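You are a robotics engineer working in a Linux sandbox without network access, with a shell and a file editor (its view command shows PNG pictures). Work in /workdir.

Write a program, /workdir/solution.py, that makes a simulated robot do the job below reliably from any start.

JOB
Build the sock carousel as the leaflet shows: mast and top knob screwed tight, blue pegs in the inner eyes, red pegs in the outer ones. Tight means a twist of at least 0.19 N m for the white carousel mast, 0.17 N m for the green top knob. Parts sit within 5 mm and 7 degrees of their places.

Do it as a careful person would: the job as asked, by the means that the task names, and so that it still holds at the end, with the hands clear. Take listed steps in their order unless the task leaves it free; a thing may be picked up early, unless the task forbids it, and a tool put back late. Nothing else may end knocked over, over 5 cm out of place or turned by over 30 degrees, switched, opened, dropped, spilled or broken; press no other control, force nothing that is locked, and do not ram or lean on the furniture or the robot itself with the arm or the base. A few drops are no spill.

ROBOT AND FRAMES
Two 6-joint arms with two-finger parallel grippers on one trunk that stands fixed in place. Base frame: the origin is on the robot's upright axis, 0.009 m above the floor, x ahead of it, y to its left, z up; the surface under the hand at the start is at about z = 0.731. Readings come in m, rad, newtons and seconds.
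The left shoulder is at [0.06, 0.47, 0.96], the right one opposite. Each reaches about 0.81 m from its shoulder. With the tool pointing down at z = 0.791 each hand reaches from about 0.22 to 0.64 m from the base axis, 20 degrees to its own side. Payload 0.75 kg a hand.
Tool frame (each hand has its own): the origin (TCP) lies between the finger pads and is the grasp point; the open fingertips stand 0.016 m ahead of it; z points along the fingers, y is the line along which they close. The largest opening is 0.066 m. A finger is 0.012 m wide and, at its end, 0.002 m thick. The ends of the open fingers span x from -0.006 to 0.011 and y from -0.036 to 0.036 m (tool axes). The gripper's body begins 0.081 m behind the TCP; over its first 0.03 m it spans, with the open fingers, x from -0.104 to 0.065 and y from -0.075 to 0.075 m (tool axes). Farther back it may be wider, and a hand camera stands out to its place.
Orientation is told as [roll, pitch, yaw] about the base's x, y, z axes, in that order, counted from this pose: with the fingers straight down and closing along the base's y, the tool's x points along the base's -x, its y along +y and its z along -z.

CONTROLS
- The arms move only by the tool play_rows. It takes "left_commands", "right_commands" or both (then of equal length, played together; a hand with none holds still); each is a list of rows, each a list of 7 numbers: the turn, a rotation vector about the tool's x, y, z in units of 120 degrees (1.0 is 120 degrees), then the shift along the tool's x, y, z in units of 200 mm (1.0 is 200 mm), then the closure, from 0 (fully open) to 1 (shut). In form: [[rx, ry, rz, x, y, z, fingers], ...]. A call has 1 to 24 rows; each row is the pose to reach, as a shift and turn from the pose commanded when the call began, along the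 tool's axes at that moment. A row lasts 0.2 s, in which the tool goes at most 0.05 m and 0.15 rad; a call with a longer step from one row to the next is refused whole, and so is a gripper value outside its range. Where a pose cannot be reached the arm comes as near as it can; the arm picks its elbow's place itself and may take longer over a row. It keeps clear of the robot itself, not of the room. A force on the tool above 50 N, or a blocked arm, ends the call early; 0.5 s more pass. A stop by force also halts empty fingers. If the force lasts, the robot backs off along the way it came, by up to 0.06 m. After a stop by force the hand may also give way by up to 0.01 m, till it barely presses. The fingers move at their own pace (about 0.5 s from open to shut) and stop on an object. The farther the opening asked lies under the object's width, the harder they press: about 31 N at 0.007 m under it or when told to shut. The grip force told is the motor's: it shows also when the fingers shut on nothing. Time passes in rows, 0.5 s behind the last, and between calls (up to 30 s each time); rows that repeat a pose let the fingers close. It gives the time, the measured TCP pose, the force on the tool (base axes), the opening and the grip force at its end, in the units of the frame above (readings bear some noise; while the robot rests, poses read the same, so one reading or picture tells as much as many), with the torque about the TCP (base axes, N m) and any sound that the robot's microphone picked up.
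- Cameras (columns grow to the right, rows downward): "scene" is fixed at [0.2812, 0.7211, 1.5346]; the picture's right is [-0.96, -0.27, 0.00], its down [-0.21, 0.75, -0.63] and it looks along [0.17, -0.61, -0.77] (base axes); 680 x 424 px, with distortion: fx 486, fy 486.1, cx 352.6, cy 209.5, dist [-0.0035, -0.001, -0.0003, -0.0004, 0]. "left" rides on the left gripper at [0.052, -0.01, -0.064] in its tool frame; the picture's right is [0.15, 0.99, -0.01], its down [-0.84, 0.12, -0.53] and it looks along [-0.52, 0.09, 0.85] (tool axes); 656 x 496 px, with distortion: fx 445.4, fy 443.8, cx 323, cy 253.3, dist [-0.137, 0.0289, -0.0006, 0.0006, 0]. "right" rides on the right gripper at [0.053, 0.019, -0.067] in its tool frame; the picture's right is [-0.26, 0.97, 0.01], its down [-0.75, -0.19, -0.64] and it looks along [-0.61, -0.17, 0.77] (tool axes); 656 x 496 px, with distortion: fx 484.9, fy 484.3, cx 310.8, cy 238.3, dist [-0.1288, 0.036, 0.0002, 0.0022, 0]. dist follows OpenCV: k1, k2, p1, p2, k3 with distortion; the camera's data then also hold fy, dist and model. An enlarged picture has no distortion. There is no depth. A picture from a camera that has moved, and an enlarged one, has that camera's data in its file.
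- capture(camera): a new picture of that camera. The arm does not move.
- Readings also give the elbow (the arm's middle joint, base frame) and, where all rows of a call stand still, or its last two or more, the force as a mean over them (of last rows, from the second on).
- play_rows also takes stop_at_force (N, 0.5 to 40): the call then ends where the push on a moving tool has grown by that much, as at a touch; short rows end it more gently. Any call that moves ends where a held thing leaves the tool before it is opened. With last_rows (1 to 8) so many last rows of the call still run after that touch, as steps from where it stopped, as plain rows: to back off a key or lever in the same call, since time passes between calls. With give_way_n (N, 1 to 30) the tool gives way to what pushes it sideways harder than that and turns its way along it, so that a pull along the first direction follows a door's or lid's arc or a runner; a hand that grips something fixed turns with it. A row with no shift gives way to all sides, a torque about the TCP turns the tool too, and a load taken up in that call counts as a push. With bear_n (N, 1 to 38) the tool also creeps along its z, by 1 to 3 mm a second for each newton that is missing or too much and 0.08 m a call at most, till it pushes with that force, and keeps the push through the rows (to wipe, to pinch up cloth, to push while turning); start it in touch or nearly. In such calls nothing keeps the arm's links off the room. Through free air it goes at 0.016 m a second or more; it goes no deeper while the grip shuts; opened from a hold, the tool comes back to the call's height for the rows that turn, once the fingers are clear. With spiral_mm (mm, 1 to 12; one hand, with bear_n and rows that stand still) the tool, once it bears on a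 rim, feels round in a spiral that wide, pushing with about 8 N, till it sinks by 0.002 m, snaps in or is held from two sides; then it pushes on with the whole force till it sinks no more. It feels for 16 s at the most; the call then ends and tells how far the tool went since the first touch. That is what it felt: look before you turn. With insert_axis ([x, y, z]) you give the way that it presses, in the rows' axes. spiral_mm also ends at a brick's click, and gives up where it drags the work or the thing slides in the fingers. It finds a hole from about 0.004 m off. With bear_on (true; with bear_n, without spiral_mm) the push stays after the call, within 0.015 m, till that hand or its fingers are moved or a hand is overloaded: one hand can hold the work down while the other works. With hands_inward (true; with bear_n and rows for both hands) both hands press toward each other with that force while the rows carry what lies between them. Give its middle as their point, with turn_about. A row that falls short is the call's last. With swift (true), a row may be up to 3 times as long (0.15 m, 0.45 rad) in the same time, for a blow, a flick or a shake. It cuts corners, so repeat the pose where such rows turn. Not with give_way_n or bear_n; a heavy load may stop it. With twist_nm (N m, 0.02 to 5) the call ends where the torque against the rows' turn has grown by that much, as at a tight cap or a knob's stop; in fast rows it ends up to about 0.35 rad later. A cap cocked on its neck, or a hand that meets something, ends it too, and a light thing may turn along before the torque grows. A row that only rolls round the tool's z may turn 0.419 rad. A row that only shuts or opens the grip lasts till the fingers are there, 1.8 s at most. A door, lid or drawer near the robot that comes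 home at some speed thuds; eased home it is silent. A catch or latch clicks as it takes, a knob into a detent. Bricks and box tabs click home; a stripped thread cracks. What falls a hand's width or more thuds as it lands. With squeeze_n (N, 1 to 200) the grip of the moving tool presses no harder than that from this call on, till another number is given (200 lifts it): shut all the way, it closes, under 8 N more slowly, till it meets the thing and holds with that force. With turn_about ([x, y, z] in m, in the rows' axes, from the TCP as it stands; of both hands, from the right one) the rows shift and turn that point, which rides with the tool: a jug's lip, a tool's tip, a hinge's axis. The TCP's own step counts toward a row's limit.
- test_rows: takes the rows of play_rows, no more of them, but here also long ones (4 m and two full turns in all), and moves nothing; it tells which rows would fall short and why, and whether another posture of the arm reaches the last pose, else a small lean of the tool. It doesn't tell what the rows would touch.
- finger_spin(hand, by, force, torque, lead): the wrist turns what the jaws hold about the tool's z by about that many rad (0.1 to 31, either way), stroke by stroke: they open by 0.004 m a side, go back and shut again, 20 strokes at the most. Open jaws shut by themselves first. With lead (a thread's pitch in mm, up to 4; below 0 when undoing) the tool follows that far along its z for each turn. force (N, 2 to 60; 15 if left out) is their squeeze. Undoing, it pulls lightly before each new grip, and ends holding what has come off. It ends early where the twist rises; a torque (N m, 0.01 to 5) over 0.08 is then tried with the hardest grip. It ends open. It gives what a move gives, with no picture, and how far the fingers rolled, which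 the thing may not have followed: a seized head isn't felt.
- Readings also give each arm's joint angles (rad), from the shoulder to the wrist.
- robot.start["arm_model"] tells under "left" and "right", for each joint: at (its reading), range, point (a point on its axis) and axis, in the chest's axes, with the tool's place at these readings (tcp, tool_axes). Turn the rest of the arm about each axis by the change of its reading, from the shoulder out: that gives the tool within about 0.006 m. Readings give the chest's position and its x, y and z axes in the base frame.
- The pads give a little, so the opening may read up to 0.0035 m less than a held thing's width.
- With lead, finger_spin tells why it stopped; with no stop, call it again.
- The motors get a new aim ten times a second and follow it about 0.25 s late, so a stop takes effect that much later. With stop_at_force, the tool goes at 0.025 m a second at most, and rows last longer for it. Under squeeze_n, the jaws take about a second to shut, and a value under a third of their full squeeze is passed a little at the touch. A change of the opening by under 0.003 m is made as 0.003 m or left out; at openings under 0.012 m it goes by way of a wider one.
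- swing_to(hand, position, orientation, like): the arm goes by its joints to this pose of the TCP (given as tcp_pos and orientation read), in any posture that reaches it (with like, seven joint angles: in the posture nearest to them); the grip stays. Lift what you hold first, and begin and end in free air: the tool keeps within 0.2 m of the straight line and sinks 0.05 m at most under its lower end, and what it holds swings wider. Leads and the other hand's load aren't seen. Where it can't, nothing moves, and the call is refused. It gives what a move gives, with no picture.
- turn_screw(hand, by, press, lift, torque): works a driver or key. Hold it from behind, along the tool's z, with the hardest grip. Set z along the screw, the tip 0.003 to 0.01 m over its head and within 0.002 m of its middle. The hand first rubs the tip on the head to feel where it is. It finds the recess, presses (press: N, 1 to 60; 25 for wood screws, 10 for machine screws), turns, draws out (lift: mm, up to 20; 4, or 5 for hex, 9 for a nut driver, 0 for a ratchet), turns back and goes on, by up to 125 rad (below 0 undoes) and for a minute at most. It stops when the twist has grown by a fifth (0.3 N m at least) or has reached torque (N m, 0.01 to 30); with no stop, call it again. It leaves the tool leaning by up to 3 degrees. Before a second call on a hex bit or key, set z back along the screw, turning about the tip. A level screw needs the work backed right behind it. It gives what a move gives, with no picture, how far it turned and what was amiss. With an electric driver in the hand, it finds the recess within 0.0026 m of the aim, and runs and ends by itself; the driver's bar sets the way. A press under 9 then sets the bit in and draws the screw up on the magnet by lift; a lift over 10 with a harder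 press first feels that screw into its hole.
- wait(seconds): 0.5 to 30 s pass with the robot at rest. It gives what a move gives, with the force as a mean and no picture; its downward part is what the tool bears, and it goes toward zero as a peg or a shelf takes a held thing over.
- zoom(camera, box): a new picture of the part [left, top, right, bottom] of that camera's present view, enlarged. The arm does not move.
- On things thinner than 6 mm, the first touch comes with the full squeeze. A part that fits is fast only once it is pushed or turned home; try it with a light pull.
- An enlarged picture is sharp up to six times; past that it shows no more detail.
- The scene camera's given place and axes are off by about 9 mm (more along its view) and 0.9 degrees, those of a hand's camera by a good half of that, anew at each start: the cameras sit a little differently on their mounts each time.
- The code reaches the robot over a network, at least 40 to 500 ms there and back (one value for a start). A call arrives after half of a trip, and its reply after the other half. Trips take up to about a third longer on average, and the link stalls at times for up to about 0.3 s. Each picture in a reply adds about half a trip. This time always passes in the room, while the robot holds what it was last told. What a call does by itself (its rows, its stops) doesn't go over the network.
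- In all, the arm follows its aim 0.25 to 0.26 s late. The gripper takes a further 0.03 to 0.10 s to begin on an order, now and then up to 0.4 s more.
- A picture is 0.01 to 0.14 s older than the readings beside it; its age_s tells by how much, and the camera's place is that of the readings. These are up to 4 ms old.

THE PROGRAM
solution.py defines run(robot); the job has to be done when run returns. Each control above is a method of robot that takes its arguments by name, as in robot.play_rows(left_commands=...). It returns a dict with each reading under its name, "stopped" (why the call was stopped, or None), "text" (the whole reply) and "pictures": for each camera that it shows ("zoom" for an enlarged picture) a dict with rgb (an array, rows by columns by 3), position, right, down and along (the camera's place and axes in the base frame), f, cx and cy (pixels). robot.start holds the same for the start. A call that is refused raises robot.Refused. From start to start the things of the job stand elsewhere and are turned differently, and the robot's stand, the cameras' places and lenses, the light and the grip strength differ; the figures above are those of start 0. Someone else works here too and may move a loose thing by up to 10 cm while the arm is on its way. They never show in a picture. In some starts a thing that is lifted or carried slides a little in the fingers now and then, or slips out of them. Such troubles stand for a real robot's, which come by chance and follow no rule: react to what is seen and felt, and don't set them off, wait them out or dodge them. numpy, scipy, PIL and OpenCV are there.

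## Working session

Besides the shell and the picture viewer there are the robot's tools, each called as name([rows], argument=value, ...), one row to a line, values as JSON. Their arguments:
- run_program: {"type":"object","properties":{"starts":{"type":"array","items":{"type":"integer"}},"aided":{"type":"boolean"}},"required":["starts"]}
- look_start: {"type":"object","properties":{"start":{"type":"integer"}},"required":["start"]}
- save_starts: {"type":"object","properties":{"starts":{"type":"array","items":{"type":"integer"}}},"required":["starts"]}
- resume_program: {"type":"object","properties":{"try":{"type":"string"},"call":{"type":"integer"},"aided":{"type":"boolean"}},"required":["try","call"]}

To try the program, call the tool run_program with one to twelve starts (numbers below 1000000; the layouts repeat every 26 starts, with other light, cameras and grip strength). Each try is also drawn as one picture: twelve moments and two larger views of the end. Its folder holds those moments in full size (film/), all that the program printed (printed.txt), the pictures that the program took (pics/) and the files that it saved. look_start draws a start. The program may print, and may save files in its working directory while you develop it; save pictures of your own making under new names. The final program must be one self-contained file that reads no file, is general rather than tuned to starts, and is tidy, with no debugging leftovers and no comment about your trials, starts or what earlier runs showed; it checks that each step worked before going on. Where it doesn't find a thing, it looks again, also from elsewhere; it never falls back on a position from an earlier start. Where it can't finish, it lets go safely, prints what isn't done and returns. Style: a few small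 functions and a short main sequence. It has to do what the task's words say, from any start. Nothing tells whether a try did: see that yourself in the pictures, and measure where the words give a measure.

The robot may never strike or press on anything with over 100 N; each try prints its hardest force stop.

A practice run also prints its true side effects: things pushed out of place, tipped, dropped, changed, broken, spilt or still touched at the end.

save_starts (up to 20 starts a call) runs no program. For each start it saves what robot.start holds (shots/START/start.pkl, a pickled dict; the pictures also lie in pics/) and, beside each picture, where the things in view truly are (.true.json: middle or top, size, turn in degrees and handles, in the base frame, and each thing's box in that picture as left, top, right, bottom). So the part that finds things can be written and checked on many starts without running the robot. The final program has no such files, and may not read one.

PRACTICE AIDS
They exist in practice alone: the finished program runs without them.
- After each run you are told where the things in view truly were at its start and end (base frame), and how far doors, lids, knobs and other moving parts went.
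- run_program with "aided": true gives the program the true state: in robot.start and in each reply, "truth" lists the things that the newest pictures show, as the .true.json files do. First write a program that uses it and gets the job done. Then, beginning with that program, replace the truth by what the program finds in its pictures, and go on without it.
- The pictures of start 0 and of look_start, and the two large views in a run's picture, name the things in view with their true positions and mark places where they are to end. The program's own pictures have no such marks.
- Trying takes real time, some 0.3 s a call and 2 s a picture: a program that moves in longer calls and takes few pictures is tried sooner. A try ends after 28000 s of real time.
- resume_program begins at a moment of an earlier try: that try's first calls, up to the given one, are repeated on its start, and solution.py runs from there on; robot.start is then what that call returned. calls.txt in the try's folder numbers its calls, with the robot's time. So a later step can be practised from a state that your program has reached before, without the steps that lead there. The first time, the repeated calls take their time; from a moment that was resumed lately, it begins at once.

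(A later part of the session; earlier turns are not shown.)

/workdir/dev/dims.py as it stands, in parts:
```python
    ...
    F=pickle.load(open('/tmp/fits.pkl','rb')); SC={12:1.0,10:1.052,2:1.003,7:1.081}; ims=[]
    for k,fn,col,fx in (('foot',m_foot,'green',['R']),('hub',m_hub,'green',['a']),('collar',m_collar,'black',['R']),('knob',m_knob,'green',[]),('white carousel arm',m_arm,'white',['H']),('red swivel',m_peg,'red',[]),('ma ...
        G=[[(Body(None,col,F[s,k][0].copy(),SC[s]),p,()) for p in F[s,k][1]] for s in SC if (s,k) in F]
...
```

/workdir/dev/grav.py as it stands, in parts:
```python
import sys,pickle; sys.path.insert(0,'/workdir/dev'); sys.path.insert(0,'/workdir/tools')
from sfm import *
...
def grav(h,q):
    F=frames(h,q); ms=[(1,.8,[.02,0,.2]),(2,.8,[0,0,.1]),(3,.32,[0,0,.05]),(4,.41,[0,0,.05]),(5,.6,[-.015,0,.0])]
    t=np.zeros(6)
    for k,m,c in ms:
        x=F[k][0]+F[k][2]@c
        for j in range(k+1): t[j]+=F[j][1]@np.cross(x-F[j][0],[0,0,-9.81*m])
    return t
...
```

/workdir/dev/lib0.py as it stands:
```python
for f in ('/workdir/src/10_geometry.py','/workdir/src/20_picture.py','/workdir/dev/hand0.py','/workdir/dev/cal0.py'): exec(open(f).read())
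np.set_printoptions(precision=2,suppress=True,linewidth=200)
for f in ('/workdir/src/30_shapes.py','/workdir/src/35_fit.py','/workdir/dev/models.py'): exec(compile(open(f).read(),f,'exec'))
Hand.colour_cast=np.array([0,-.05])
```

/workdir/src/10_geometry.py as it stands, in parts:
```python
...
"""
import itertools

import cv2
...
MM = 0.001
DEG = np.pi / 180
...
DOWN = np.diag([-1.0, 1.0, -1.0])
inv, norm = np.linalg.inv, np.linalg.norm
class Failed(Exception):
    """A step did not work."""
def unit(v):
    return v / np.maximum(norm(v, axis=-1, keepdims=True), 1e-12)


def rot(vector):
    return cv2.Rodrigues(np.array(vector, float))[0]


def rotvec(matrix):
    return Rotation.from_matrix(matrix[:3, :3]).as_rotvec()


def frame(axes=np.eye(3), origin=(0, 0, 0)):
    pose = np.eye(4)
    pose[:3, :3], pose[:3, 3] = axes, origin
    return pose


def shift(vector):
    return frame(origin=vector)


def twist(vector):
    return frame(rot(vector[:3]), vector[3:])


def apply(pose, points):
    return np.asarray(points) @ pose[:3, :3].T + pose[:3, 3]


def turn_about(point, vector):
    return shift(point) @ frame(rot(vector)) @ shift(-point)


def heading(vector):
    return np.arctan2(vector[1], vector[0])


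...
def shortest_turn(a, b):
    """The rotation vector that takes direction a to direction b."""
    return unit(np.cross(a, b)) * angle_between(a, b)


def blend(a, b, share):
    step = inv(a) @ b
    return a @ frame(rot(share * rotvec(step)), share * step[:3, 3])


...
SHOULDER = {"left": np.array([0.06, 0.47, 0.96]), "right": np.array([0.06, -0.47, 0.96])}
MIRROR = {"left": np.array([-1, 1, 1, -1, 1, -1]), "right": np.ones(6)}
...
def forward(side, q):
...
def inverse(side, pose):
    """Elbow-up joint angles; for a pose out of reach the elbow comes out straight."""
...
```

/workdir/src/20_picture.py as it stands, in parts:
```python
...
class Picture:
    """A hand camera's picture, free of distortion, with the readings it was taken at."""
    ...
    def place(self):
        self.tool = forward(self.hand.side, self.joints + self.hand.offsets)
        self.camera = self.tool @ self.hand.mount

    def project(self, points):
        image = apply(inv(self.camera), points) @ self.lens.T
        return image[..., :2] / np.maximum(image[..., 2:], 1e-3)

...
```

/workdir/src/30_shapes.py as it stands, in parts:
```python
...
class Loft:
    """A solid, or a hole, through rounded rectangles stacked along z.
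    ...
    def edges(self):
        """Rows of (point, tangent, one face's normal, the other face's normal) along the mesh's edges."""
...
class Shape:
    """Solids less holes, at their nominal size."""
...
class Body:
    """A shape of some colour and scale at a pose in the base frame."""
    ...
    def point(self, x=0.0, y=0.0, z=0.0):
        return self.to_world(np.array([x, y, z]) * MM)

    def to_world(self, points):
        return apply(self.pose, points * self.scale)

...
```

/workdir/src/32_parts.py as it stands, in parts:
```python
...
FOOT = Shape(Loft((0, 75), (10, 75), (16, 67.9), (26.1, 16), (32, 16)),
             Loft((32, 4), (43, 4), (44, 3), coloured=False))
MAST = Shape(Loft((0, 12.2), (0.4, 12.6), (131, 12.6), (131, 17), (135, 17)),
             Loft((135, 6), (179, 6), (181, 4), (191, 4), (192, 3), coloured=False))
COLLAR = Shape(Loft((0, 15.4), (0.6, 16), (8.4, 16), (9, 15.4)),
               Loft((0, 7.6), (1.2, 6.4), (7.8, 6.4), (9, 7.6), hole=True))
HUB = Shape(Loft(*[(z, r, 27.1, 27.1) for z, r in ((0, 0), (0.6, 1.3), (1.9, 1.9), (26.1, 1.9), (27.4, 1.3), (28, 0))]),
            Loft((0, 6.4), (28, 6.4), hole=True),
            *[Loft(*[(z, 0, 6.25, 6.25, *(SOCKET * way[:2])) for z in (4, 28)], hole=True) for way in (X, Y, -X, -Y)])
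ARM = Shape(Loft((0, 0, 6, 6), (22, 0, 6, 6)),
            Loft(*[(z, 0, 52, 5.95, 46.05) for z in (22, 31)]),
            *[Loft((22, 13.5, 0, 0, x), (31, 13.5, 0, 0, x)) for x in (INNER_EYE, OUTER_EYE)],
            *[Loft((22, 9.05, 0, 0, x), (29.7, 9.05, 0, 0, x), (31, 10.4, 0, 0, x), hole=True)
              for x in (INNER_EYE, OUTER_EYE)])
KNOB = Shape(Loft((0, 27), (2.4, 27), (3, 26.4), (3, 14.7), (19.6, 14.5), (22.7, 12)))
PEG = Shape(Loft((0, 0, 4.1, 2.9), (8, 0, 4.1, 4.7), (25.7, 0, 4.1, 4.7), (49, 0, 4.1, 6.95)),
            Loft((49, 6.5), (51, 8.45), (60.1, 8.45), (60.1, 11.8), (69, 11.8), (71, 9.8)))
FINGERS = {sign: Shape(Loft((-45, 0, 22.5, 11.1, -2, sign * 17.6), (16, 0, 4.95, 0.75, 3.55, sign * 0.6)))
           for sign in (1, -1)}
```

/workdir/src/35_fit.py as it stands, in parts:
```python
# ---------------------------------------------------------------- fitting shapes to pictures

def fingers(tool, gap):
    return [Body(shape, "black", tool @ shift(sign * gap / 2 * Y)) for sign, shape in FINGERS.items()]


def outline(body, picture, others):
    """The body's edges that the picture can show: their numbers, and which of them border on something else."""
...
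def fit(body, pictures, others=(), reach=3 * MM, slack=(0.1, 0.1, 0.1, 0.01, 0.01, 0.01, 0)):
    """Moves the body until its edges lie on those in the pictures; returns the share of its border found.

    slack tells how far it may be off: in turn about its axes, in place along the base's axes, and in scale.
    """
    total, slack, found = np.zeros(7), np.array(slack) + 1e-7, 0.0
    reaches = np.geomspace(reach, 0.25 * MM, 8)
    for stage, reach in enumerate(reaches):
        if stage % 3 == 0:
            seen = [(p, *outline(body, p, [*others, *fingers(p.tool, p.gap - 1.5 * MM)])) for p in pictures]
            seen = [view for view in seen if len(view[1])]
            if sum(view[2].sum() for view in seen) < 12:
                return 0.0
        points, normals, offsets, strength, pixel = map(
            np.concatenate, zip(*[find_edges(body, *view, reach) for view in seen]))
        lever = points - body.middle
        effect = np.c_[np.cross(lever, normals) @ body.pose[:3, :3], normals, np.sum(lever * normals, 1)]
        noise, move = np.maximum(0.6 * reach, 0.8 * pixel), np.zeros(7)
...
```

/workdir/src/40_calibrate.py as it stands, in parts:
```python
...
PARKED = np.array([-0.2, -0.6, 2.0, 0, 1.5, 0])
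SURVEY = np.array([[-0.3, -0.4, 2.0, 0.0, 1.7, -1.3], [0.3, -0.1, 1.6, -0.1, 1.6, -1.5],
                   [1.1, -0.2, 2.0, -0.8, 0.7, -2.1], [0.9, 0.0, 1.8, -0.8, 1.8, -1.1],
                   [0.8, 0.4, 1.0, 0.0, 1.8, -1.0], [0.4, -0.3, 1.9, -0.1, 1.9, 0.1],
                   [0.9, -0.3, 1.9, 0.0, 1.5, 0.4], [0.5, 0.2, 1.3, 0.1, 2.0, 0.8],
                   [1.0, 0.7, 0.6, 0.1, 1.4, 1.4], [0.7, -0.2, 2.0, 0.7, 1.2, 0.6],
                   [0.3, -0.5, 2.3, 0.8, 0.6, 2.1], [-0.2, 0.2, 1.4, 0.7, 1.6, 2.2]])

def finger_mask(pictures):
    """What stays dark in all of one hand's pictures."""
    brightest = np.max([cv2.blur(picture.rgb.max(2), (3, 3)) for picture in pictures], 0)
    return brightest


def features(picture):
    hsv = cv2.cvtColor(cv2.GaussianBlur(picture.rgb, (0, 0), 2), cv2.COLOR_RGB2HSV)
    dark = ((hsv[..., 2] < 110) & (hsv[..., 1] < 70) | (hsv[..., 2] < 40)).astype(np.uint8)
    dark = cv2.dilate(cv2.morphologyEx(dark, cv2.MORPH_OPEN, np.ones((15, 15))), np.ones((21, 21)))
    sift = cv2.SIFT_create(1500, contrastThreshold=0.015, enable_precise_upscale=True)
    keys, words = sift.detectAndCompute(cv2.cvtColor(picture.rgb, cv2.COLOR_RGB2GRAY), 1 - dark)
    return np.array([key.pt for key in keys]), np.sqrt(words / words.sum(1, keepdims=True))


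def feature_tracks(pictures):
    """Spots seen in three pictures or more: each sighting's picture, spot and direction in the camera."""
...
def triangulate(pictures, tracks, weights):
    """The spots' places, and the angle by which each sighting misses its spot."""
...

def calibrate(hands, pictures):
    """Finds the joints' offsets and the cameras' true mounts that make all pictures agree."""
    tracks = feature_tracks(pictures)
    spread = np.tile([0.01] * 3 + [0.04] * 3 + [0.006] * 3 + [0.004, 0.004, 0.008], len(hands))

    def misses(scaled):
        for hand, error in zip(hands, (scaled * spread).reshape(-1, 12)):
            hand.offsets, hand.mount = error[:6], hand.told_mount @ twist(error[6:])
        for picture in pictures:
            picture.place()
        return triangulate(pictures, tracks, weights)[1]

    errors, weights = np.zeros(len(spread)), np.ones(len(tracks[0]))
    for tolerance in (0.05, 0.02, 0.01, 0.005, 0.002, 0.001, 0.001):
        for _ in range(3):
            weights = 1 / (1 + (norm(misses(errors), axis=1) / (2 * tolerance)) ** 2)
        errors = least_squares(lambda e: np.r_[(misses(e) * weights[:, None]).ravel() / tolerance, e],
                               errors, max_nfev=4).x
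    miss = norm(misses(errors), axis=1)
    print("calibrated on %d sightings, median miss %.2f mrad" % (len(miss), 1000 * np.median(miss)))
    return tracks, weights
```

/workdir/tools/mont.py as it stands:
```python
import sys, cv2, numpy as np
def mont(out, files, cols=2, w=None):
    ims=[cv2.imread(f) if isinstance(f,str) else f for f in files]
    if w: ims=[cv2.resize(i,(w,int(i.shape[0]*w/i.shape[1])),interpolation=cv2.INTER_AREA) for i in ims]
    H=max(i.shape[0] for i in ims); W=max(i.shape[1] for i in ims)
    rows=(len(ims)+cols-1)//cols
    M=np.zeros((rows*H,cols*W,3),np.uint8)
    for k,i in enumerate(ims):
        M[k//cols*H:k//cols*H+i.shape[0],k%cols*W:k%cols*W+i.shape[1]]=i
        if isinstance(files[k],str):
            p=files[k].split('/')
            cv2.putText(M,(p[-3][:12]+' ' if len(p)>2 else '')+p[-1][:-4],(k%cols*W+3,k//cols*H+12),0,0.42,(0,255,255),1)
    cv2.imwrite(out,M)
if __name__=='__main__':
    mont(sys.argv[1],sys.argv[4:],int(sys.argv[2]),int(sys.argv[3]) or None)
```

```bash
cd /workdir
python3 - <<'EOF'
import re
p='/workdir/src/32_parts.py'; s=open(p).read()
s=s[:s.index('FINGERS =')]+'''FINGERTIPS = np.array([3.5, 0, 16]) * MM


def finger(sign, gap=0.0):
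    return Loft((-45, 0, 22.5, 11.1, -2, sign * (gap / 2 + 17.6)), (16, 0, 4.95, 0.75, 3.55, sign * (gap / 2 + 0.6)))


FINGERS = {sign: Shape(finger(sign)) for sign in (1, -1)}


def fingers(tool, gap):
    return [Body(shape, "black", tool @ shift(sign * gap / 2 * Y)) for sign, shape in FINGERS.items()]


'''
open(p,'w').write(s)
p='/workdir/src/35_fit.py'; s=open(p).read()
s=s.replace('''def fingers(tool, gap):
    return [Body(shape, "black", tool @ shift(sign * gap / 2 * Y)) for sign, shape in FINGERS.items()]


''','').replace("*fingers(p.tool, p.gap - 1.5 * MM)]","*p.fingers]")
open(p,'w').write(s)
p='/workdir/src/20_picture.py'; s=open(p).read()
s=s.replace('''        self.camera = self.tool @ self.hand.mount
''','''        self.camera = self.tool @ self.hand.mount
        self.fingers = fingers(self.tool, self.gap - 1.5 * MM)
''')
open(p,'w').write(s)
p='/workdir/src/40_calibrate.py'; s=open(p).read()
a=s.index('def finger_mask'); b=s.index('def features')
s=s[:a]+'''def fingertips_in_camera(pictures):
    """Where one hand's open fingers end, from the mean of its pictures, in which only they are sharp."""
    mean = copy.copy(pictures[0])
    mean.rgb, mean.fingers = np.mean([picture.rgb for picture in pictures], 0).astype(np.uint8), []
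    jaws = Body(Shape(finger(1, mean.gap / MM), finger(-1, mean.gap / MM)), "black", mean.tool)
    fit(jaws, [mean], reach=8 * MM, slack=(0, 0, 0, 0.01, 0.01, 0.01, 0))
    found = fit(jaws, [mean], slack=(0.005, 0.005, 0.005, 0.01, 0.01, 0.01, 0))
    return apply(inv(mean.camera), jaws.to_world(FINGERTIPS)), 0.4 * MM if found > 0.75 else 1.0


'''+s[b:]
a=s.index('def calibrate')
s=s[:a]+'''def calibrate(hands, pictures):
    """Finds the joint offsets and camera mounts that make all pictures agree; returns the spots seen."""
    tracks = feature_tracks(pictures)
    tips = [fingertips_in_camera([p for p in pictures if p.hand is hand]) for hand in hands]
    spread = np.array([0.018, 0.006, 0.006, 0.04, 0.02, 0.04, 0.006, 0.006, 0.006, 0.004, 0.004, 0.008])

    def misses(errors):
        for hand, error in zip(hands, errors.reshape(-1, 12) * spread):
            hand.offsets, hand.mount = error[:6], hand.told_mount @ twist(error[6:])
        for picture in pictures:
            picture.place()
        return triangulate(pictures, tracks, weights)[1]

    def residuals(errors):
        sightings = (misses(errors) * weights[:, None]).ravel() / tolerance
        ends = [(apply(hand.mount, tip) - FINGERTIPS) / doubt for hand, (tip, doubt) in zip(hands, tips)]
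        return np.concatenate([sightings, errors, *ends])

    best, weights = np.zeros(12 * len(hands)), np.ones(len(tracks[0]))
    for tolerance in (0.05, 0.02, 0.01, 0.005, 0.002, 0.001, 0.001):
        for _ in range(3):
            weights = 1 / (1 + (norm(misses(best), axis=1) / (2 * tolerance)) ** 2)
        best = least_squares(residuals, best, max_nfev=3).x
    miss = norm(misses(best), axis=1)
    if np.median(miss) > 0.002:
        raise Failed("the hand cameras' pictures do not agree")
    return triangulate(pictures, tracks, weights)[0][np.bincount(tracks[1], miss < 0.0015) >= 3]


'''
open(p,'w').write(s)
p='/workdir/src/10_geometry.py'; s=open(p).read()
s=s.replace('import itertools\n','import copy\nimport itertools\n')
open(p,'w').write(s)
EOF
cat > src/50_hand.py <<'EOF'
# ---------------------------------------------------------------- one hand

OPEN = 66 * MM
SAG = np.array([0, 2.2, 1.55, 0, 0, 0]) / 1000
FRICTION = np.array([2.4, 5.5, 3.4, 1.5, 2.3, 3.5]) / 1000


def eased(count):
    return 0.5 - 0.5 * np.cos(np.pi * np.arange(1, count + 1) / count)


class Hand:
    """An arm with its gripper and camera. Poses and joint angles are the true ones unless called otherwise."""

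    def __init__(self, robot, side):
        self.robot, self.side, self.reply = robot, side, robot.start
        data = robot.start["pictures"][side]
        axes = Rotation.from_matrix(np.c_[data["right"], data["down"], data["along"]]).as_matrix()
        self.mount = self.told_mount = inv(self.told_pose()) @ frame(axes, data["position"])
        self.focal, self.centre, self.size = data["f"], np.array([data["cx"], data["cy"]]), data["rgb"].shape[1::-1]
        self.offsets, self.trim, self.colour_cast = np.zeros(6), np.zeros(6), np.array([0, -0.05])
        self.aim, self.goal, self.opening = self.told_pose(), self.joints, OPEN

    def read(self, name):
        return np.array(self.reply[f"{self.side}_{name}"])

    def told_pose(self):
        return frame(Rotation.from_euler("xyz", self.read("orientation")).as_matrix() @ DOWN, self.read("tcp_pos"))

    def motor_joints(self):
        return inverse(self.side, self.told_pose())

    @property
    def joints(self):
        return self.motor_joints() + self.offsets

    @property
    def tool(self):
        return forward(self.side, self.joints)

    @property
    def gap(self):
        return float(self.read("finger_gap"))

    def command(self, q, step):
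        """The pose to ask for so that the soft joints, moving by that step, come to these angles."""
        fore = 4.54 * np.sin(q[1] + q[2])
        load = np.array([0, 7.84 * np.sin(q[1]) + 1.41 * np.cos(q[1]) + fore, fore, 0, 0, 0])
        way = np.clip(step / (0.05 * abs(step).max() + 1e-6), -1, 1)
        return forward(self.side, q - self.offsets + self.trim - SAG * load + way * (FRICTION + 0.0008 * abs(load)))

    def swing(self, q):
        """A free move by the joints; it also makes the commanded pose known again."""
        self.aim, self.goal = self.command(q, q - self.goal), q
        orientation = Rotation.from_matrix(self.aim[:3, :3] @ DOWN).as_euler("xyz")
        self.reply = self.robot.swing_to(hand=self.side, position=self.aim[:3, 3].tolist(), orientation=orientation.tolist())

    def rows(self, aims, **options):
        steps = [inv(self.aim) @ aim for aim in aims]
        rows = [np.r_[rotvec(s) / (120 * DEG), s[:3, 3] / 0.2, 1 - self.opening / OPEN].tolist() for s in steps]
        self.reply = self.robot.play_rows(**{self.side + "_commands": rows}, **options)
        self.aim = aims[-1]
        if self.reply["stopped"] or "bear_n" in options:
            self.lose_aim()

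    def lose_aim(self):
        self.goal = self.joints
        self.aim = self.command(self.goal, np.zeros(6))

    def follow(self, path, **options):
        """Goes through a list of joint angles; returns whether it got to the end."""
        aims = [self.command(q, step) for q, step in zip(path, np.diff([self.goal, *path], axis=0))]
        self.goal = path[-1]
        for first in range(0, len(aims), 24):
            self.rows(aims[first:first + 24], **options)
            if self.reply["stopped"]:
                return False
        return True

    def travel(self, q):
        count = 3 + int(abs(q - self.goal).sum() / 0.09)
        return self.follow(self.goal + eased(count)[:, None] * (q - self.goal))

    def slide(self, pose, pace=12 * MM, **options):
        """A straight move at about that much a row."""
        begin = forward(self.side, self.goal)
        step = inv(begin) @ pose
        count = 2 + int((norm(step[:3, 3]) + 0.2 * norm(rotvec(step))) / pace)
        return self.follow([inverse(self.side, blend(begin, pose, share)) for share in eased(count)], **options)

    def settle(self, pose, tolerance=1.0 * MM, tries=6, point=(0, 0, 0)):
        """Corrects by the readings until that point of the tool is in its place."""
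        goal = inverse(self.side, pose)
        for _ in range(tries):
            if norm(apply(self.tool, point) - apply(pose, point)) < tolerance:
                break
            self.goal = self.joints
            self.trim += 0.5 * np.clip(goal - self.goal, -0.02, 0.02)
            self.follow([goal])

    def grip(self, opening, **options):
        self.opening = np.clip(opening, 0, OPEN)
        self.rows([self.aim], **options)

    def capture(self):
        return Picture(self, self.robot.capture(camera=self.side)["pictures"][self.side])

    def zoom(self, point, radius):
        """An enlarged picture of the ball round that point."""
        seen = apply(inv(self.tool @ self.mount), point)
        middle, half = self.centre + self.focal * seen[:2] / seen[2], max(self.focal * radius / seen[2], 45)
        box = np.clip([middle - half, middle + half], 0, self.size).astype(int)
        if seen[2] < 0 or np.diff(box, axis=0).min() < 30:
            return self.capture()
        return Picture(self, self.robot.zoom(camera=self.side, box=box.ravel().tolist())["pictures"]["zoom"])


EOF
cat > dev/lib.py <<'EOF'
import glob,pickle,os,sys,time
for f in sorted(glob.glob('/workdir/src/*.py')): exec(compile(open(f).read(),f,'exec'))
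np.set_printoptions(precision=2,suppress=True,linewidth=200)
Hand.__getstate__=lambda s:{k:({a:b for a,b in v.items() if a!='pictures'} if k=='reply' else v) for k,v in s.__dict__.items() if k!='robot'}
def draw(p,bodies,k=1):
    im=cv2.resize(p.rgb[...,::-1],None,fx=k,fy=k,interpolation=cv2.INTER_CUBIC)
    for b in list(bodies):
        ch,bo=outline(b,p,[o for o in list(bodies)+p.fingers if o is not b])
        for u,f in zip(p.project(b.to_world(b.shape.edges[ch,0])),bo): cv2.circle(im,tuple(np.round(((u+.5)*k-.5)*16).astype(int).tolist()),14,(255,0,255) if f else (255,255,0),-1,cv2.LINE_AA,4)
    return im
def start_key(robot): return '%08x'%(int(robot.start['pictures']['left']['f']*1000+robot.start['pictures']['right']['cx']*7919e1)%2**32)
def dev_hands(robot):
    "calibrated, parked hands + truth list (cached per start)"
    H=[Hand(robot,s) for s in('left','right')]; fn='/workdir/cache/%s.pkl'%start_key(robot)
    for h in H: h.swing(PARKED*MIRROR[h.side])
    if not os.path.exists(fn):
        pics=[]; tr=list(robot.start.get('truth',[]))
        for h in H:
            for q in SURVEY:
                h.travel(q*MIRROR[h.side]); r=robot.capture(camera=h.side); pics.append(Picture(h,r['pictures'][h.side]))
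                for t in r.get('truth',[]):
                    if 'centre' in t and not any(o['name']==t['name'] and norm(np.subtract(o['centre'],t['centre']))<.02 for o in tr if 'centre' in o): tr.append(t)
            h.travel(PARKED*MIRROR[h.side])
        spots=calibrate(H,pics); pickle.dump((H,pics,spots,tr),open(fn,'wb'))
    H0,pics,spots,tr=pickle.load(open(fn,'rb'))
    for h,g in zip(H,H0): h.offsets,h.mount=g.offsets,g.mount; h.swing(PARKED*MIRROR[h.side])
    for p in pics: p.hand=H[p.hand.side=='right']
    return H,pics,spots,[t for t in tr if 'centre' in t]
KINDS={'weighted carousel foot':(FOOT,'green',23),'green square hub':(HUB,'green',14),'black thrust collar':(COLLAR,'black',4.5),'green top knob':(KNOB,'green',11.4),'red swivel peg':(PEG,'red',35.7),'blue swivel peg':(PEG,'blue',35.7),'white carousel mast':(MAST,'white',96.5),'white carousel arm':(ARM,'white',15)}
def true_scale(tr): return [t for t in tr if 'foot' in t['name']][0]['size'][0]/.15
def true_body(t,scale):
    S,c,z=KINDS[t['name']]; b=Body(S,c,frame(rot(t['yaw']*DEG*Z)),scale); b.pose=shift(t['centre']-b.point(S.middle[0]/MM,0,z))@b.pose; return b
def checkpoint(robot,name,state):
    r=robot.wait(seconds=.5); pickle.dump(state,open('/workdir/ckpt/%s.pkl'%ck_key(r),'wb')); print('CKPT',name,'t',r['t'])
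def ck_key(r): return '%.1f_%d'%(r['t'],round(1000*np.sum(np.abs(r['left_joint angles'])+np.abs(r['right_joint angles']))))
def restore(robot):
    fs=glob.glob('/workdir/ckpt/%.1f_*.pkl'%robot.start['t']); k=int(ck_key(robot.start).split('_')[1])
    return pickle.load(open(min(fs,key=lambda f:abs(int(f[:-4].split('_')[-1])-k)),'rb'))
def _shape_reduce(s):
    n=[k for k in('FOOT','MAST','COLLAR','HUB','ARM','KNOB','PEG') if globals()[k] is s]
    return (_shape,(n[0],)) if n else (Shape,s.lofts)
def _shape(n): return globals()[n]
Shape.__reduce__=_shape_reduce
def say(h,tag=''):
    t=h.reply['text']; extra=[l for l in t.split('\n') if not l.startswith(('left_','right_','chest','t:'))]
    print(tag,'t',h.reply['t'],'p',h.tool[:3,3]*1000,'F',h.read('force'),'T',h.read('ft_torque'),'gap %.1f'%(h.gap*1000),h.read('grip_force'),h.reply['stopped'],' '.join(extra)[:400])
def tilted(h,p,tilt,roll):
    "tool at p leaning outward by tilt; roll 0 = camera toward the shoulder"
    return frame(rot(heading(p-SHOULDER[h.side])*Z)@rot(-tilt*Y)@DOWN@rot(roll*Z),p)
EOF
mkdir -p cache ckpt; cat > solution.py <<'EOF'
import sys; sys.path.insert(0,'/workdir/dev')
from lib import *
def run(robot):
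    H,pics,spots,tr=dev_hands(robot); sc=true_scale(tr)
    foot=true_body([t for t in tr if 'foot' in t['name']][0],sc); fit(foot,pics,reach=5*MM,slack=(.01,.01,0,.01,.01,.01,0))
    h=H[0] if foot.point()[1]>0 else H[1]
    p=foot.point(0,0,28); r=norm((p-SHOULDER[h.side])[:2]); tilt=np.arcsin(np.clip((r-.56)/.2,0,.7))
    G=tilted(h,p+Z*.005*np.sin(tilt),tilt,0)@shift(-FINGERTIPS); print('tilt',tilt/DEG,G[:3,3]*1000)
    h.travel(inverse(h.side,shift(.2*Z)@G)); h.slide(shift(.03*Z)@G); say(h); h.settle(shift(.03*Z)@G); h.slide(G,5*MM); say(h); h.settle(G); say(h); h.capture()
    h.grip(0); say(h,'grip'); h.capture()
    h.slide(shift(.03*Z)@G,4*MM); say(h,'lift'); print([t for t in robot.capture(camera=h.side)['truth'] if 'foot' in t['name']])
    G2=shift([.40,0,p[2]]-p)@G
    G2=tilted(h,np.array([.42,.02,p[2]])+Z*.005*np.sin(tilt),tilt,0)@shift(-FINGERTIPS)
    h.slide(shift(.03*Z)@G2,6*MM); say(h,'moved'); h.slide(G2,4*MM); say(h,'down'); h.grip(OPEN); h.slide(shift(.1*Z)@G2); h.capture()
EOF
```

```text
(no output)
```

run_program(starts=[0,2], aided=true)

```text
start 0: the program ran to its end; ended at 283 s after 94 calls; force stops 0; side effects: none; picture: runs/010_start0/film.png
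truly, at the start (base frame, m): weighted carousel foot middle [0.466, 0.095, 0.754], turned -11.0 degrees; black thrust collar middle [0.512, 0.357, 0.74], turned 172.0 degrees; green square hub middle [0.508, 0.42, 0.749], turned 170.0 degrees; white carousel arm middle [0.302, 0.372, 0.752], turned 88.0 degrees; blue swivel peg middle [0.325, -0.081, 0.774], turned -94.0 degrees; red swivel peg middle [0.413, -0.087, 0.774], turned 24.0 degrees; white carousel arm middle [0.358, 0.401, 0.749], turned 97.0 degrees; blue swivel peg middle [0.396, -0.25, 0.77], turned -146.0 degrees; red swivel peg middle [0.41, -0.134, 0.774], turned -94.0 degrees; white carousel arm middle [0.4, 0.39, 0.752], turned -92.0 degrees; blue swivel peg middle [0.381, -0.188, 0.77], turned -131.0 degrees; red swivel peg middle [0.322, -0.128, 0.774], turned 64.0 degrees; white carousel arm middle [0.448, 0.403, 0.752], turned -79.0 degrees; blue swivel peg middle [0.315, -0.222, 0.774], turned -94.0 degrees; red swivel peg middle [0.318, -0.175, 0.774], turned 162.0 degrees; white carousel mast middle [0.484, -0.247, 0.83], turned 114.0 degrees
truly, at the end (base frame, m): weighted carousel foot middle [0.415, 0.031, 0.754], turned -18.0 degrees; black thrust collar middle [0.512, 0.357, 0.74], turned 172.0 degrees; green square hub middle [0.508, 0.42, 0.749], turned 170.0 degrees; white carousel arm middle [0.302, 0.372, 0.752], turned 88.0 degrees; blue swivel peg middle [0.325, -0.081, 0.774], turned -94.0 degrees; red swivel peg middle [0.413, -0.087, 0.774], turned 24.0 degrees; white carousel arm middle [0.358, 0.401, 0.749], turned 97.0 degrees; white carousel arm middle [0.4, 0.39, 0.752], turned -92.0 degrees; blue swivel peg middle [0.381, -0.188, 0.77], turned -131.0 degrees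; red swivel peg middle [0.322, -0.128, 0.774], turned 64.0 degrees; white carousel arm middle [0.448, 0.403, 0.752], turned -79.0 degrees; white carousel mast middle [0.484, -0.247, 0.83], turned 114.0 degrees; green top knob middle [0.51, -0.144, 0.747], turned -139.0 degrees; swivel peg tray middle [0.418, -0.158, 0.765], turned -94.0 degrees; sock carousel leaflet middle [0.736, 0.142, 0.864], turned -103.0 degrees; carousel arm tray middle [0.419, 0.387, 0.745], turned -92.0 degrees
tilt 0.0 [471.94  86.59 773.66]
 t 262.8 p [471.48  86.21 805.04] F [ 2.2 -2.1  3.2] T [0.09 0.26 0.04] gap 65.9 0.1 None left joints allow a turn about the tool's z of: [2.967, -2.967]
 t 266.1 p [472.17  85.94 774.25] F [ 0.4 -1.   3.2] T [ 0.18  0.17 -0.04] gap 65.9 0.0 None left joints allow a turn about the tool's z of: [2.967, -2.967]
 t 266.1 p [472.17  85.94 774.25] F [ 0.4 -1.   3.2] T [ 0.18  0.17 -0.04] gap 65.9 0.0 None left joints allow a turn about the tool's z of: [2.967, -2.967]
grip t 267.9 p [472.36  86.06 773.94] F [ 5.5 -4.2  5.3] T [0.   0.4  0.02] gap 30.7 30.4 None left joints allow a turn about the tool's z of: [2.967, -2.967]
lift t 270.8 p [464.34  93.44 773.98] F [ 19.  -18.3 -25.9] T [-0.15 -0.23 -0.02] gap 30.7 30.7 None left joints allow a turn about the tool's z of: [2.967, -2.967]
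[{'name': 'weighted carousel foot', 'centre': [0.458, 0.103, 0.754], 'size': [0.147, 0.147, 0.045], 'yaw': -10.0, 'tilt': 0, 'foot_top_z': [0.731, 0.777]}]
moved t 276.1 p [420.26  21.76 792.49] F [-18.9  23.3  -6.5] T [-0.13 -0.22 -0.05] gap 30.7 31.5 None left joints allow a turn about the tool's z of: [2.967, -2.967]
down t 278.7 p [420.67  22.02 774.12] F [-8.6 12.9  8.2] T [-0.05  0.02  0.04] gap 30.7 30.9 None left joints allow a turn about the tool's z of: [2.967, -2.967]

start 2: the program ran to its end; ended at 275 s after 96 calls; force stops 0; side effects: none; picture: runs/010_start2/film.png
truly, at the start (base frame, m): weighted carousel foot middle [0.595, 0.065, 0.771], turned -168.0 degrees; black thrust collar middle [0.584, 0.343, 0.756], turned 154.0 degrees; green square hub middle [0.568, 0.428, 0.766], turned 57.0 degrees; white carousel arm middle [0.373, 0.354, 0.766], turned 104.0 degrees; blue swivel peg middle [0.4, -0.128, 0.791], turned -88.0 degrees; red swivel peg middle [0.491, -0.125, 0.791], turned -88.0 degrees; white carousel arm middle [0.422, 0.345, 0.769], turned 98.0 degrees; blue swivel peg middle [0.402, -0.176, 0.791], turned -88.0 degrees; red swivel peg middle [0.492, -0.173, 0.791], turned -88.0 degrees; white carousel arm middle [0.463, 0.375, 0.769], turned -72.0 degrees; blue swivel peg middle [0.403, -0.224, 0.791], turned -88.0 degrees; red swivel peg middle [0.493, -0.221, 0.791], turned -88.0 degrees; white carousel arm middle [0.511, 0.391, 0.769], turned -72.0 degrees; blue swivel peg middle [0.404, -0.272, 0.791], turned -88.0 degrees; red swivel peg middle [0.494, -0.27, 0.791], turned -88.0 degrees; white carousel mast middle [0.575, -0.275, 0.849], turned -14.0 degrees
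truly, at the end (base frame, m): weighted carousel foot middle [0.554, 0.056, 0.771], turned -168.0 degrees; black thrust collar middle [0.584, 0.343, 0.756], turned 154.0 degrees; green square hub middle [0.568, 0.428, 0.766], turned 57.0 degrees; white carousel arm middle [0.373, 0.354, 0.766], turned 104.0 degrees; blue swivel peg middle [0.4, -0.128, 0.791], turned -88.0 degrees; red swivel peg middle [0.491, -0.125, 0.791], turned -88.0 degrees; blue swivel peg middle [0.402, -0.176, 0.791], turned -88.0 degrees; red swivel peg middle [0.492, -0.173, 0.791], turned -88.0 degrees; white carousel arm middle [0.463, 0.375, 0.769], turned -72.0 degrees; blue swivel peg middle [0.403, -0.224, 0.791], turned -88.0 degrees; red swivel peg middle [0.493, -0.221, 0.791], turned -88.0 degrees; white carousel arm middle [0.511, 0.391, 0.769], turned -72.0 degrees; blue swivel peg middle [0.404, -0.272, 0.791], turned -88.0 degrees; red swivel peg middle [0.494, -0.27, 0.791], turned -88.0 degrees; white carousel mast middle [0.575, -0.275, 0.849], turned -14.0 degrees; green top knob middle [0.597, -0.149, 0.763], turned -88.0 degrees
tilt 34.48341113257216 [591.68  67.15 796.24]
 t 250.8 p [591.22  69.31 825.5 ] F [-3.2  1.9  4. ] T [ 0.26  0.13 -0.01] gap 66.0 0.0 None left joints allow a turn about the tool's z of: [2.967, -2.967]
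 t 253.7 p [591.5   67.3  793.85] F [-6.2  5.   4. ] T [ 0.26  0.14 -0.05] gap 66.0 0.1 None left joints allow a turn about the tool's z of: [2.967, -2.967]
 t 255.3 p [591.92  66.43 796.68] F [ 7.2 -4.4 -7.6] T [-0.21 -0.16  0.06] gap 66.0 0.1 None left joints allow a turn about the tool's z of: [2.967, -2.967]
grip t 256.7 p [591.71  66.32 796.58] F [ 4.5 -3.7 -7.7] T [-0.15 -0.18  0.02] gap 0.0 25.4 None left joints allow a turn about the tool's z of: [2.967, -2.967]
lift t 259.2 p [591.16  65.44 827.75] F [ 0.  -0.1 -7.4] T [-0.13 -0.23 -0.02] gap 0.0 25.6 None left joints allow a turn about the tool's z of: [2.967, -2.967]
[{'name': 'weighted carousel foot', 'centre': [0.554, 0.056, 0.771], 'size': [0.15, 0.15, 0.046], 'yaw': -168.0, 'tilt': 0, 'foot_top_z': [0.748, 0.794]}]
moved t 268.6 p [416.27  24.62 826.6 ] F [ 10.4 -11.5  -6.5] T [0.15 0.2  0.09] gap 0.0 25.0 None left joints allow a turn about the tool's z of: [2.967, -3.142]
down t 271.0 p [415.17  24.78 798.33] F [-3.3  3.1  4.7] T [0.2  0.11 0.  ] gap 0.0 24.6 None left joints allow a turn about the tool's z of: [2.967, -3.142]
```

View /workdir/runs/010_start2/film.png

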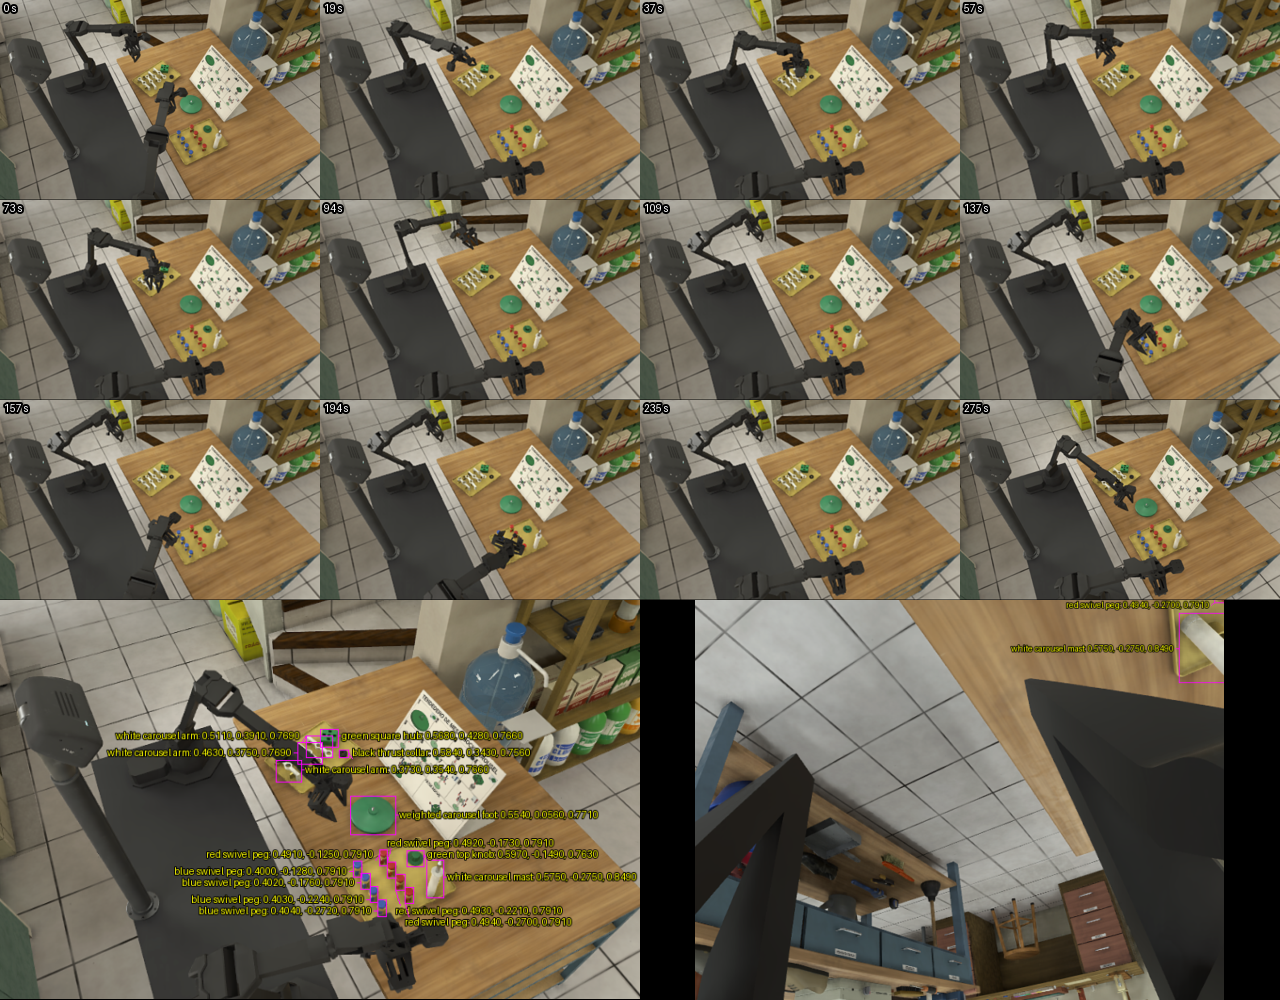

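```bash
cd /workdir && tail -22 runs/010_start2/calls.txt | cut -c1-150; ls runs/010_start2/pics | tail -8; ls runs/010_start2/film
```

```text
75 213.8 s play_rows
76 215.1 s play_rows
77 234.9 s swing_to
78 235.8 s swing_to
79 241.8 s play_rows
80 247.0 s play_rows
81 250.8 s play_rows
82 251.6 s play_rows
83 253.7 s play_rows
84 254.5 s play_rows
85 255.3 s play_rows
86 255.4 s capture
87 256.7 s play_rows
88 256.8 s capture
89 259.2 s play_rows
90 259.3 s capture
91 264.8 s play_rows
92 268.6 s play_rows
93 271.0 s play_rows
94 272.2 s play_rows
95 274.8 s play_rows
96 274.9 s capture
112_left.json
112_left.png
114_left.json
114_left.png
116_left.json
116_left.png
123_left.json
123_left.png
00_0s.png
01_19s.png
02_37s.png
03_57s.png
04_73s.png
05_94s.png
06_109s.png
07_137s.png
08_157s.png
09_194s.png
10_235s.png
11_275s.png
```

```bash
cd /workdir && python3 tools/mont.py view/a.png 3 420 runs/010_start2/pics/112_left.png runs/010_start2/pics/116_left.png $(ls runs/010_start0/pics/*left.png | tail -3 | head -1)
```

```text
(no output)
```

View /workdir/view/a.png

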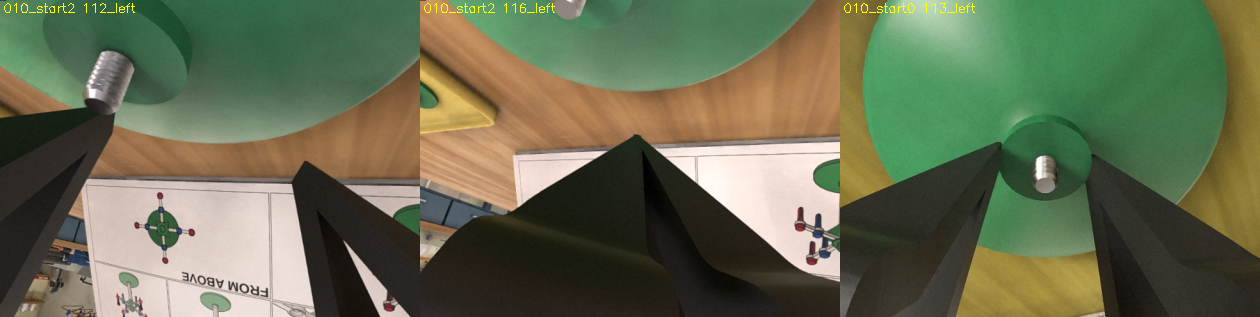

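```bash
cd /workdir
cat > /tmp/h.py <<'EOF'
import sys,pickle; sys.path[:0]=['/workdir/dev','/workdir/tools']
from lib0 import *
from mont import mont
H,P,close,fing,tr=pickle.load(open('runs/006_start7/log.pkl','rb'))
ims=[]
for p,T,g in fing[1::2]:
    e=apply(inv(T),p.camera[:3,3]); print(e*1000)
    im=np.clip((p.rgb[...,::-1]/255.)**.5*255,0,255).astype(np.uint8).copy()
    ax=X if abs(e[1])>abs(e[0]) else Y
    for a in range(-100,101,50):
        for z in range(-200,1,50):
            u=p.project(apply(T,(a*ax+z*Z)*MM)).astype(int); cv2.circle(im,tuple(u.tolist()),3,(0,0,255),-1); cv2.putText(im,'%s%d,%d'%('xy'[int(ax[1])],a//10,z//10),tuple(u.tolist()),0,.45,(0,255,255),1)
    ims.append(im)
mont('view/a.png',[ims[i] for i in(0,2,4,7)],2,620)
EOF
python3 /tmp/h.py
```

```text
[ 65.06 264.64 -71.9 ]
[-108.49  249.38  -71.52]
[-237.56  132.4   -71.49]
[-269.01  -39.7   -71.26]
[-189.54 -195.07  -71.09]
[ -31.85 -270.07  -71.68]
[ 139.49 -233.41  -71.76]
[253.12 -99.36 -71.74]
[261.21  74.93 -71.67]
```

View /workdir/view/a.png

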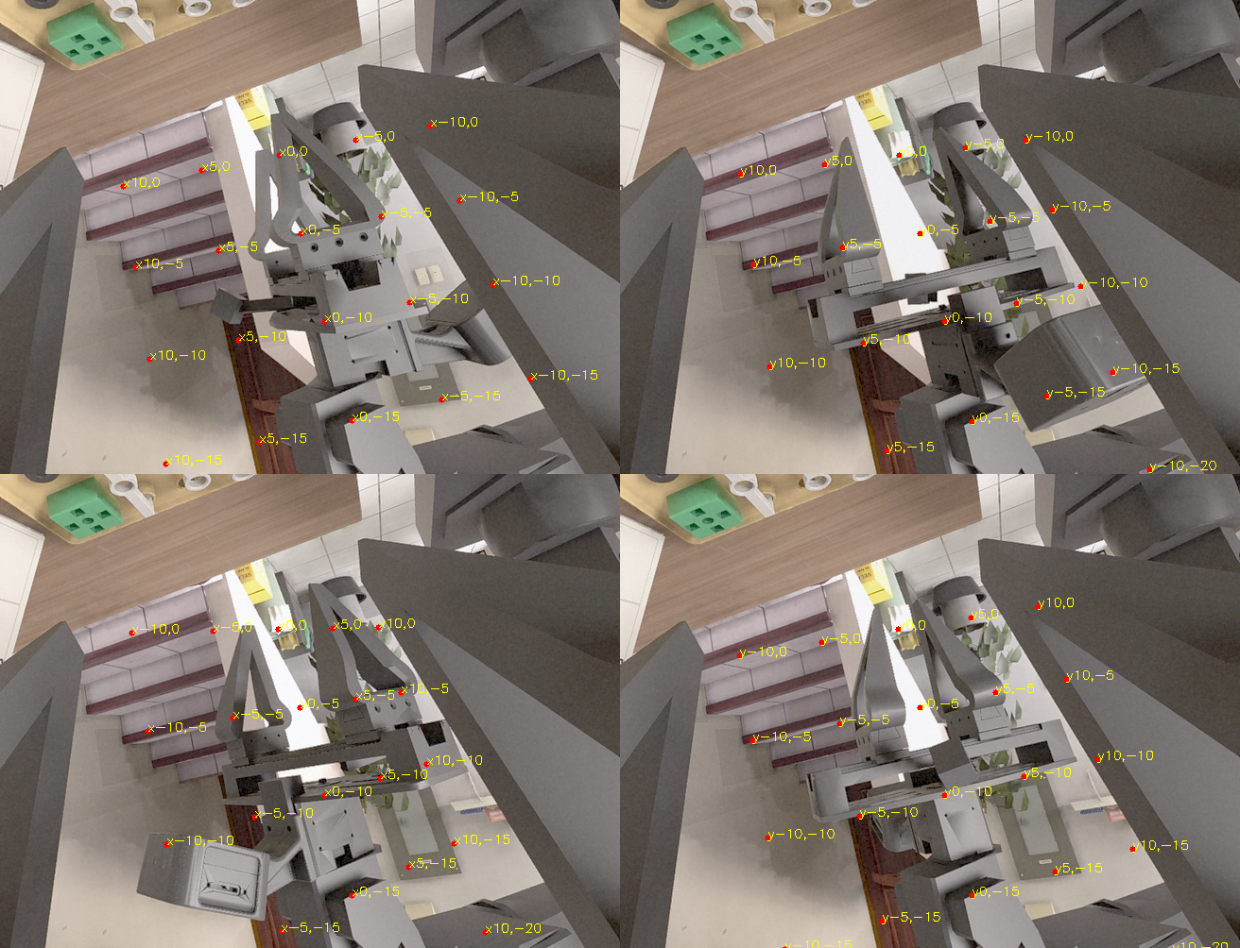

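```bash
cd /workdir
cat >> dev/lib.py <<'EOF'
def okq(h,M):
    q=inverse(h.side,M); return np.all(q>JOINT_MIN)&np.all(q<JOINT_MAX)
def peek(h,p,az,dist=.2,tilts=(0,.2,-.2,.4,.6,.8),zmin=1.0):
    for tilt in tilts:
        M=tilted(h,p,tilt,az); C=M@h.mount; d=C[:3,:3]@unit(np.array([0,-.2,1])); M=shift(p-d*dist-C[:3,3])@M
        if M[2,3]<zmin: M=shift(d*(zmin-M[2,3])/d[2])@M
        if okq(h,M) and M[0,3]<.58: h.travel(inverse(h.side,M)); return True
def measure(h,b,rad,pt=None,slack=(.03,.03,.1,.01,.01,.01,0),zmin=1.0,others=()):
    pt=b.middle if pt is None else pt; ps=[]
    for az in (-1.3,0,1.3):
        if peek(h,pt,az,zmin=zmin): ps.append(h.zoom(pt,rad))
    fit(b,ps,others,reach=5*MM,slack=slack); f=fit(b,ps,others,slack=slack); print('measure',len(ps),'%.2f'%f,b.point()*1000,b.axis); return ps
def tell(robot,h,*names):
    for t in robot.capture(camera=h.side)['truth']:
        if any(n in t['name'] for n in names): print('   truth',t)
def snap(name,ps,bodies=()):
    sys.path.insert(0,'/workdir/tools'); from mont import mont
    mont(name+'.png',[draw(p,bodies) for p in ps],min(len(ps),3),420)
EOF
cat > solution.py <<'EOF'
import sys; sys.path.insert(0,'/workdir/dev')
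from lib import *
def run(robot):
    H,pics,spots,tr=dev_hands(robot); sc=true_scale(tr); L,h=H
    B=lambda n:true_body([t for t in tr if n in t['name']][0],sc)
    foot,mast=B('foot'),B('mast')
    measure(h,foot,.085,slack=(.01,.01,0,.01,.01,.01,0)); measure(h,mast,.11,zmin=1.03); tell(robot,h,'mast')
    G=tilted(h,mast.point(0,0,122),0,0)@shift(-FINGERTIPS)
    h.travel(inverse(h.side,shift(.12*Z)@G)); h.settle(shift(.12*Z)@G); h.slide(G,8*MM); say(h); h.grip(0); say(h,'grip')
    h.slide(shift(.12*Z)@G); say(h,'lift'); held=inv(G)@mast.pose
    P=tilted(h,foot.point(0,0,32+122),0,0)@shift(-FINGERTIPS)
    h.travel(inverse(h.side,shift(.1*Z)@P)); h.slide(shift(.022*Z)@P); h.settle(shift(.022*Z)@P)
    L.travel(inverse('left',frame(rot(-1.2*Z)@rot(-.8*Y)@DOWN,[.29,.06,.98]))); L.slide(frame(rot(-1.2*Z)@rot(-.8*Y)@DOWN,[.29,.06,.86]))
    mast.pose=h.tool@held; ps=[L.zoom(foot.point(0,0,50),.035),L.zoom(mast.middle,.11),h.capture()]
    print(fit(mast,ps,slack=(.05,.05,0,.003,.003,.003,0)),mast.axis*100,(mast.point()-foot.point())*1000,(inv(h.tool)@mast.pose)[:3]*1000); snap('a',ps,[mast,foot]); tell(robot,L,'mast','foot')
    held=inv(h.tool)@mast.pose; P=shift(foot.point(0,0,32)-mast.point())@turn_about(mast.point(),shortest_turn(mast.axis,Z))@h.tool
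    h.slide(shift(.016*Z)@P,3*MM); h.settle(shift(.016*Z)@P,.5*MM,10,held[:3,3]); print((apply(h.tool,held[:3,3])-foot.point(0,0,32))*1000)
    checkpoint(robot,'hover',(H,foot,mast,held,P,tr))
    ps=[]
    for z in (10,5,0,-5):
        h.slide(shift(z*MM*Z)@P,2*MM); say(h,z); print((apply(h.tool,held[:3,3])-foot.point(0,0,32))*1000); ps.append(L.zoom(foot.point(0,0,45),.035))
    for k in range(3):
        h.reply=robot.finger_spin(hand=h.side,by=6.3,force=15,torque=.25,lead=1.25); say(h,'spin'); ps.append(L.zoom(foot.point(0,0,45),.035)); tell(robot,L,'mast','foot')
    snap('b',ps[1:])
EOF
```

```text
(no output)
```

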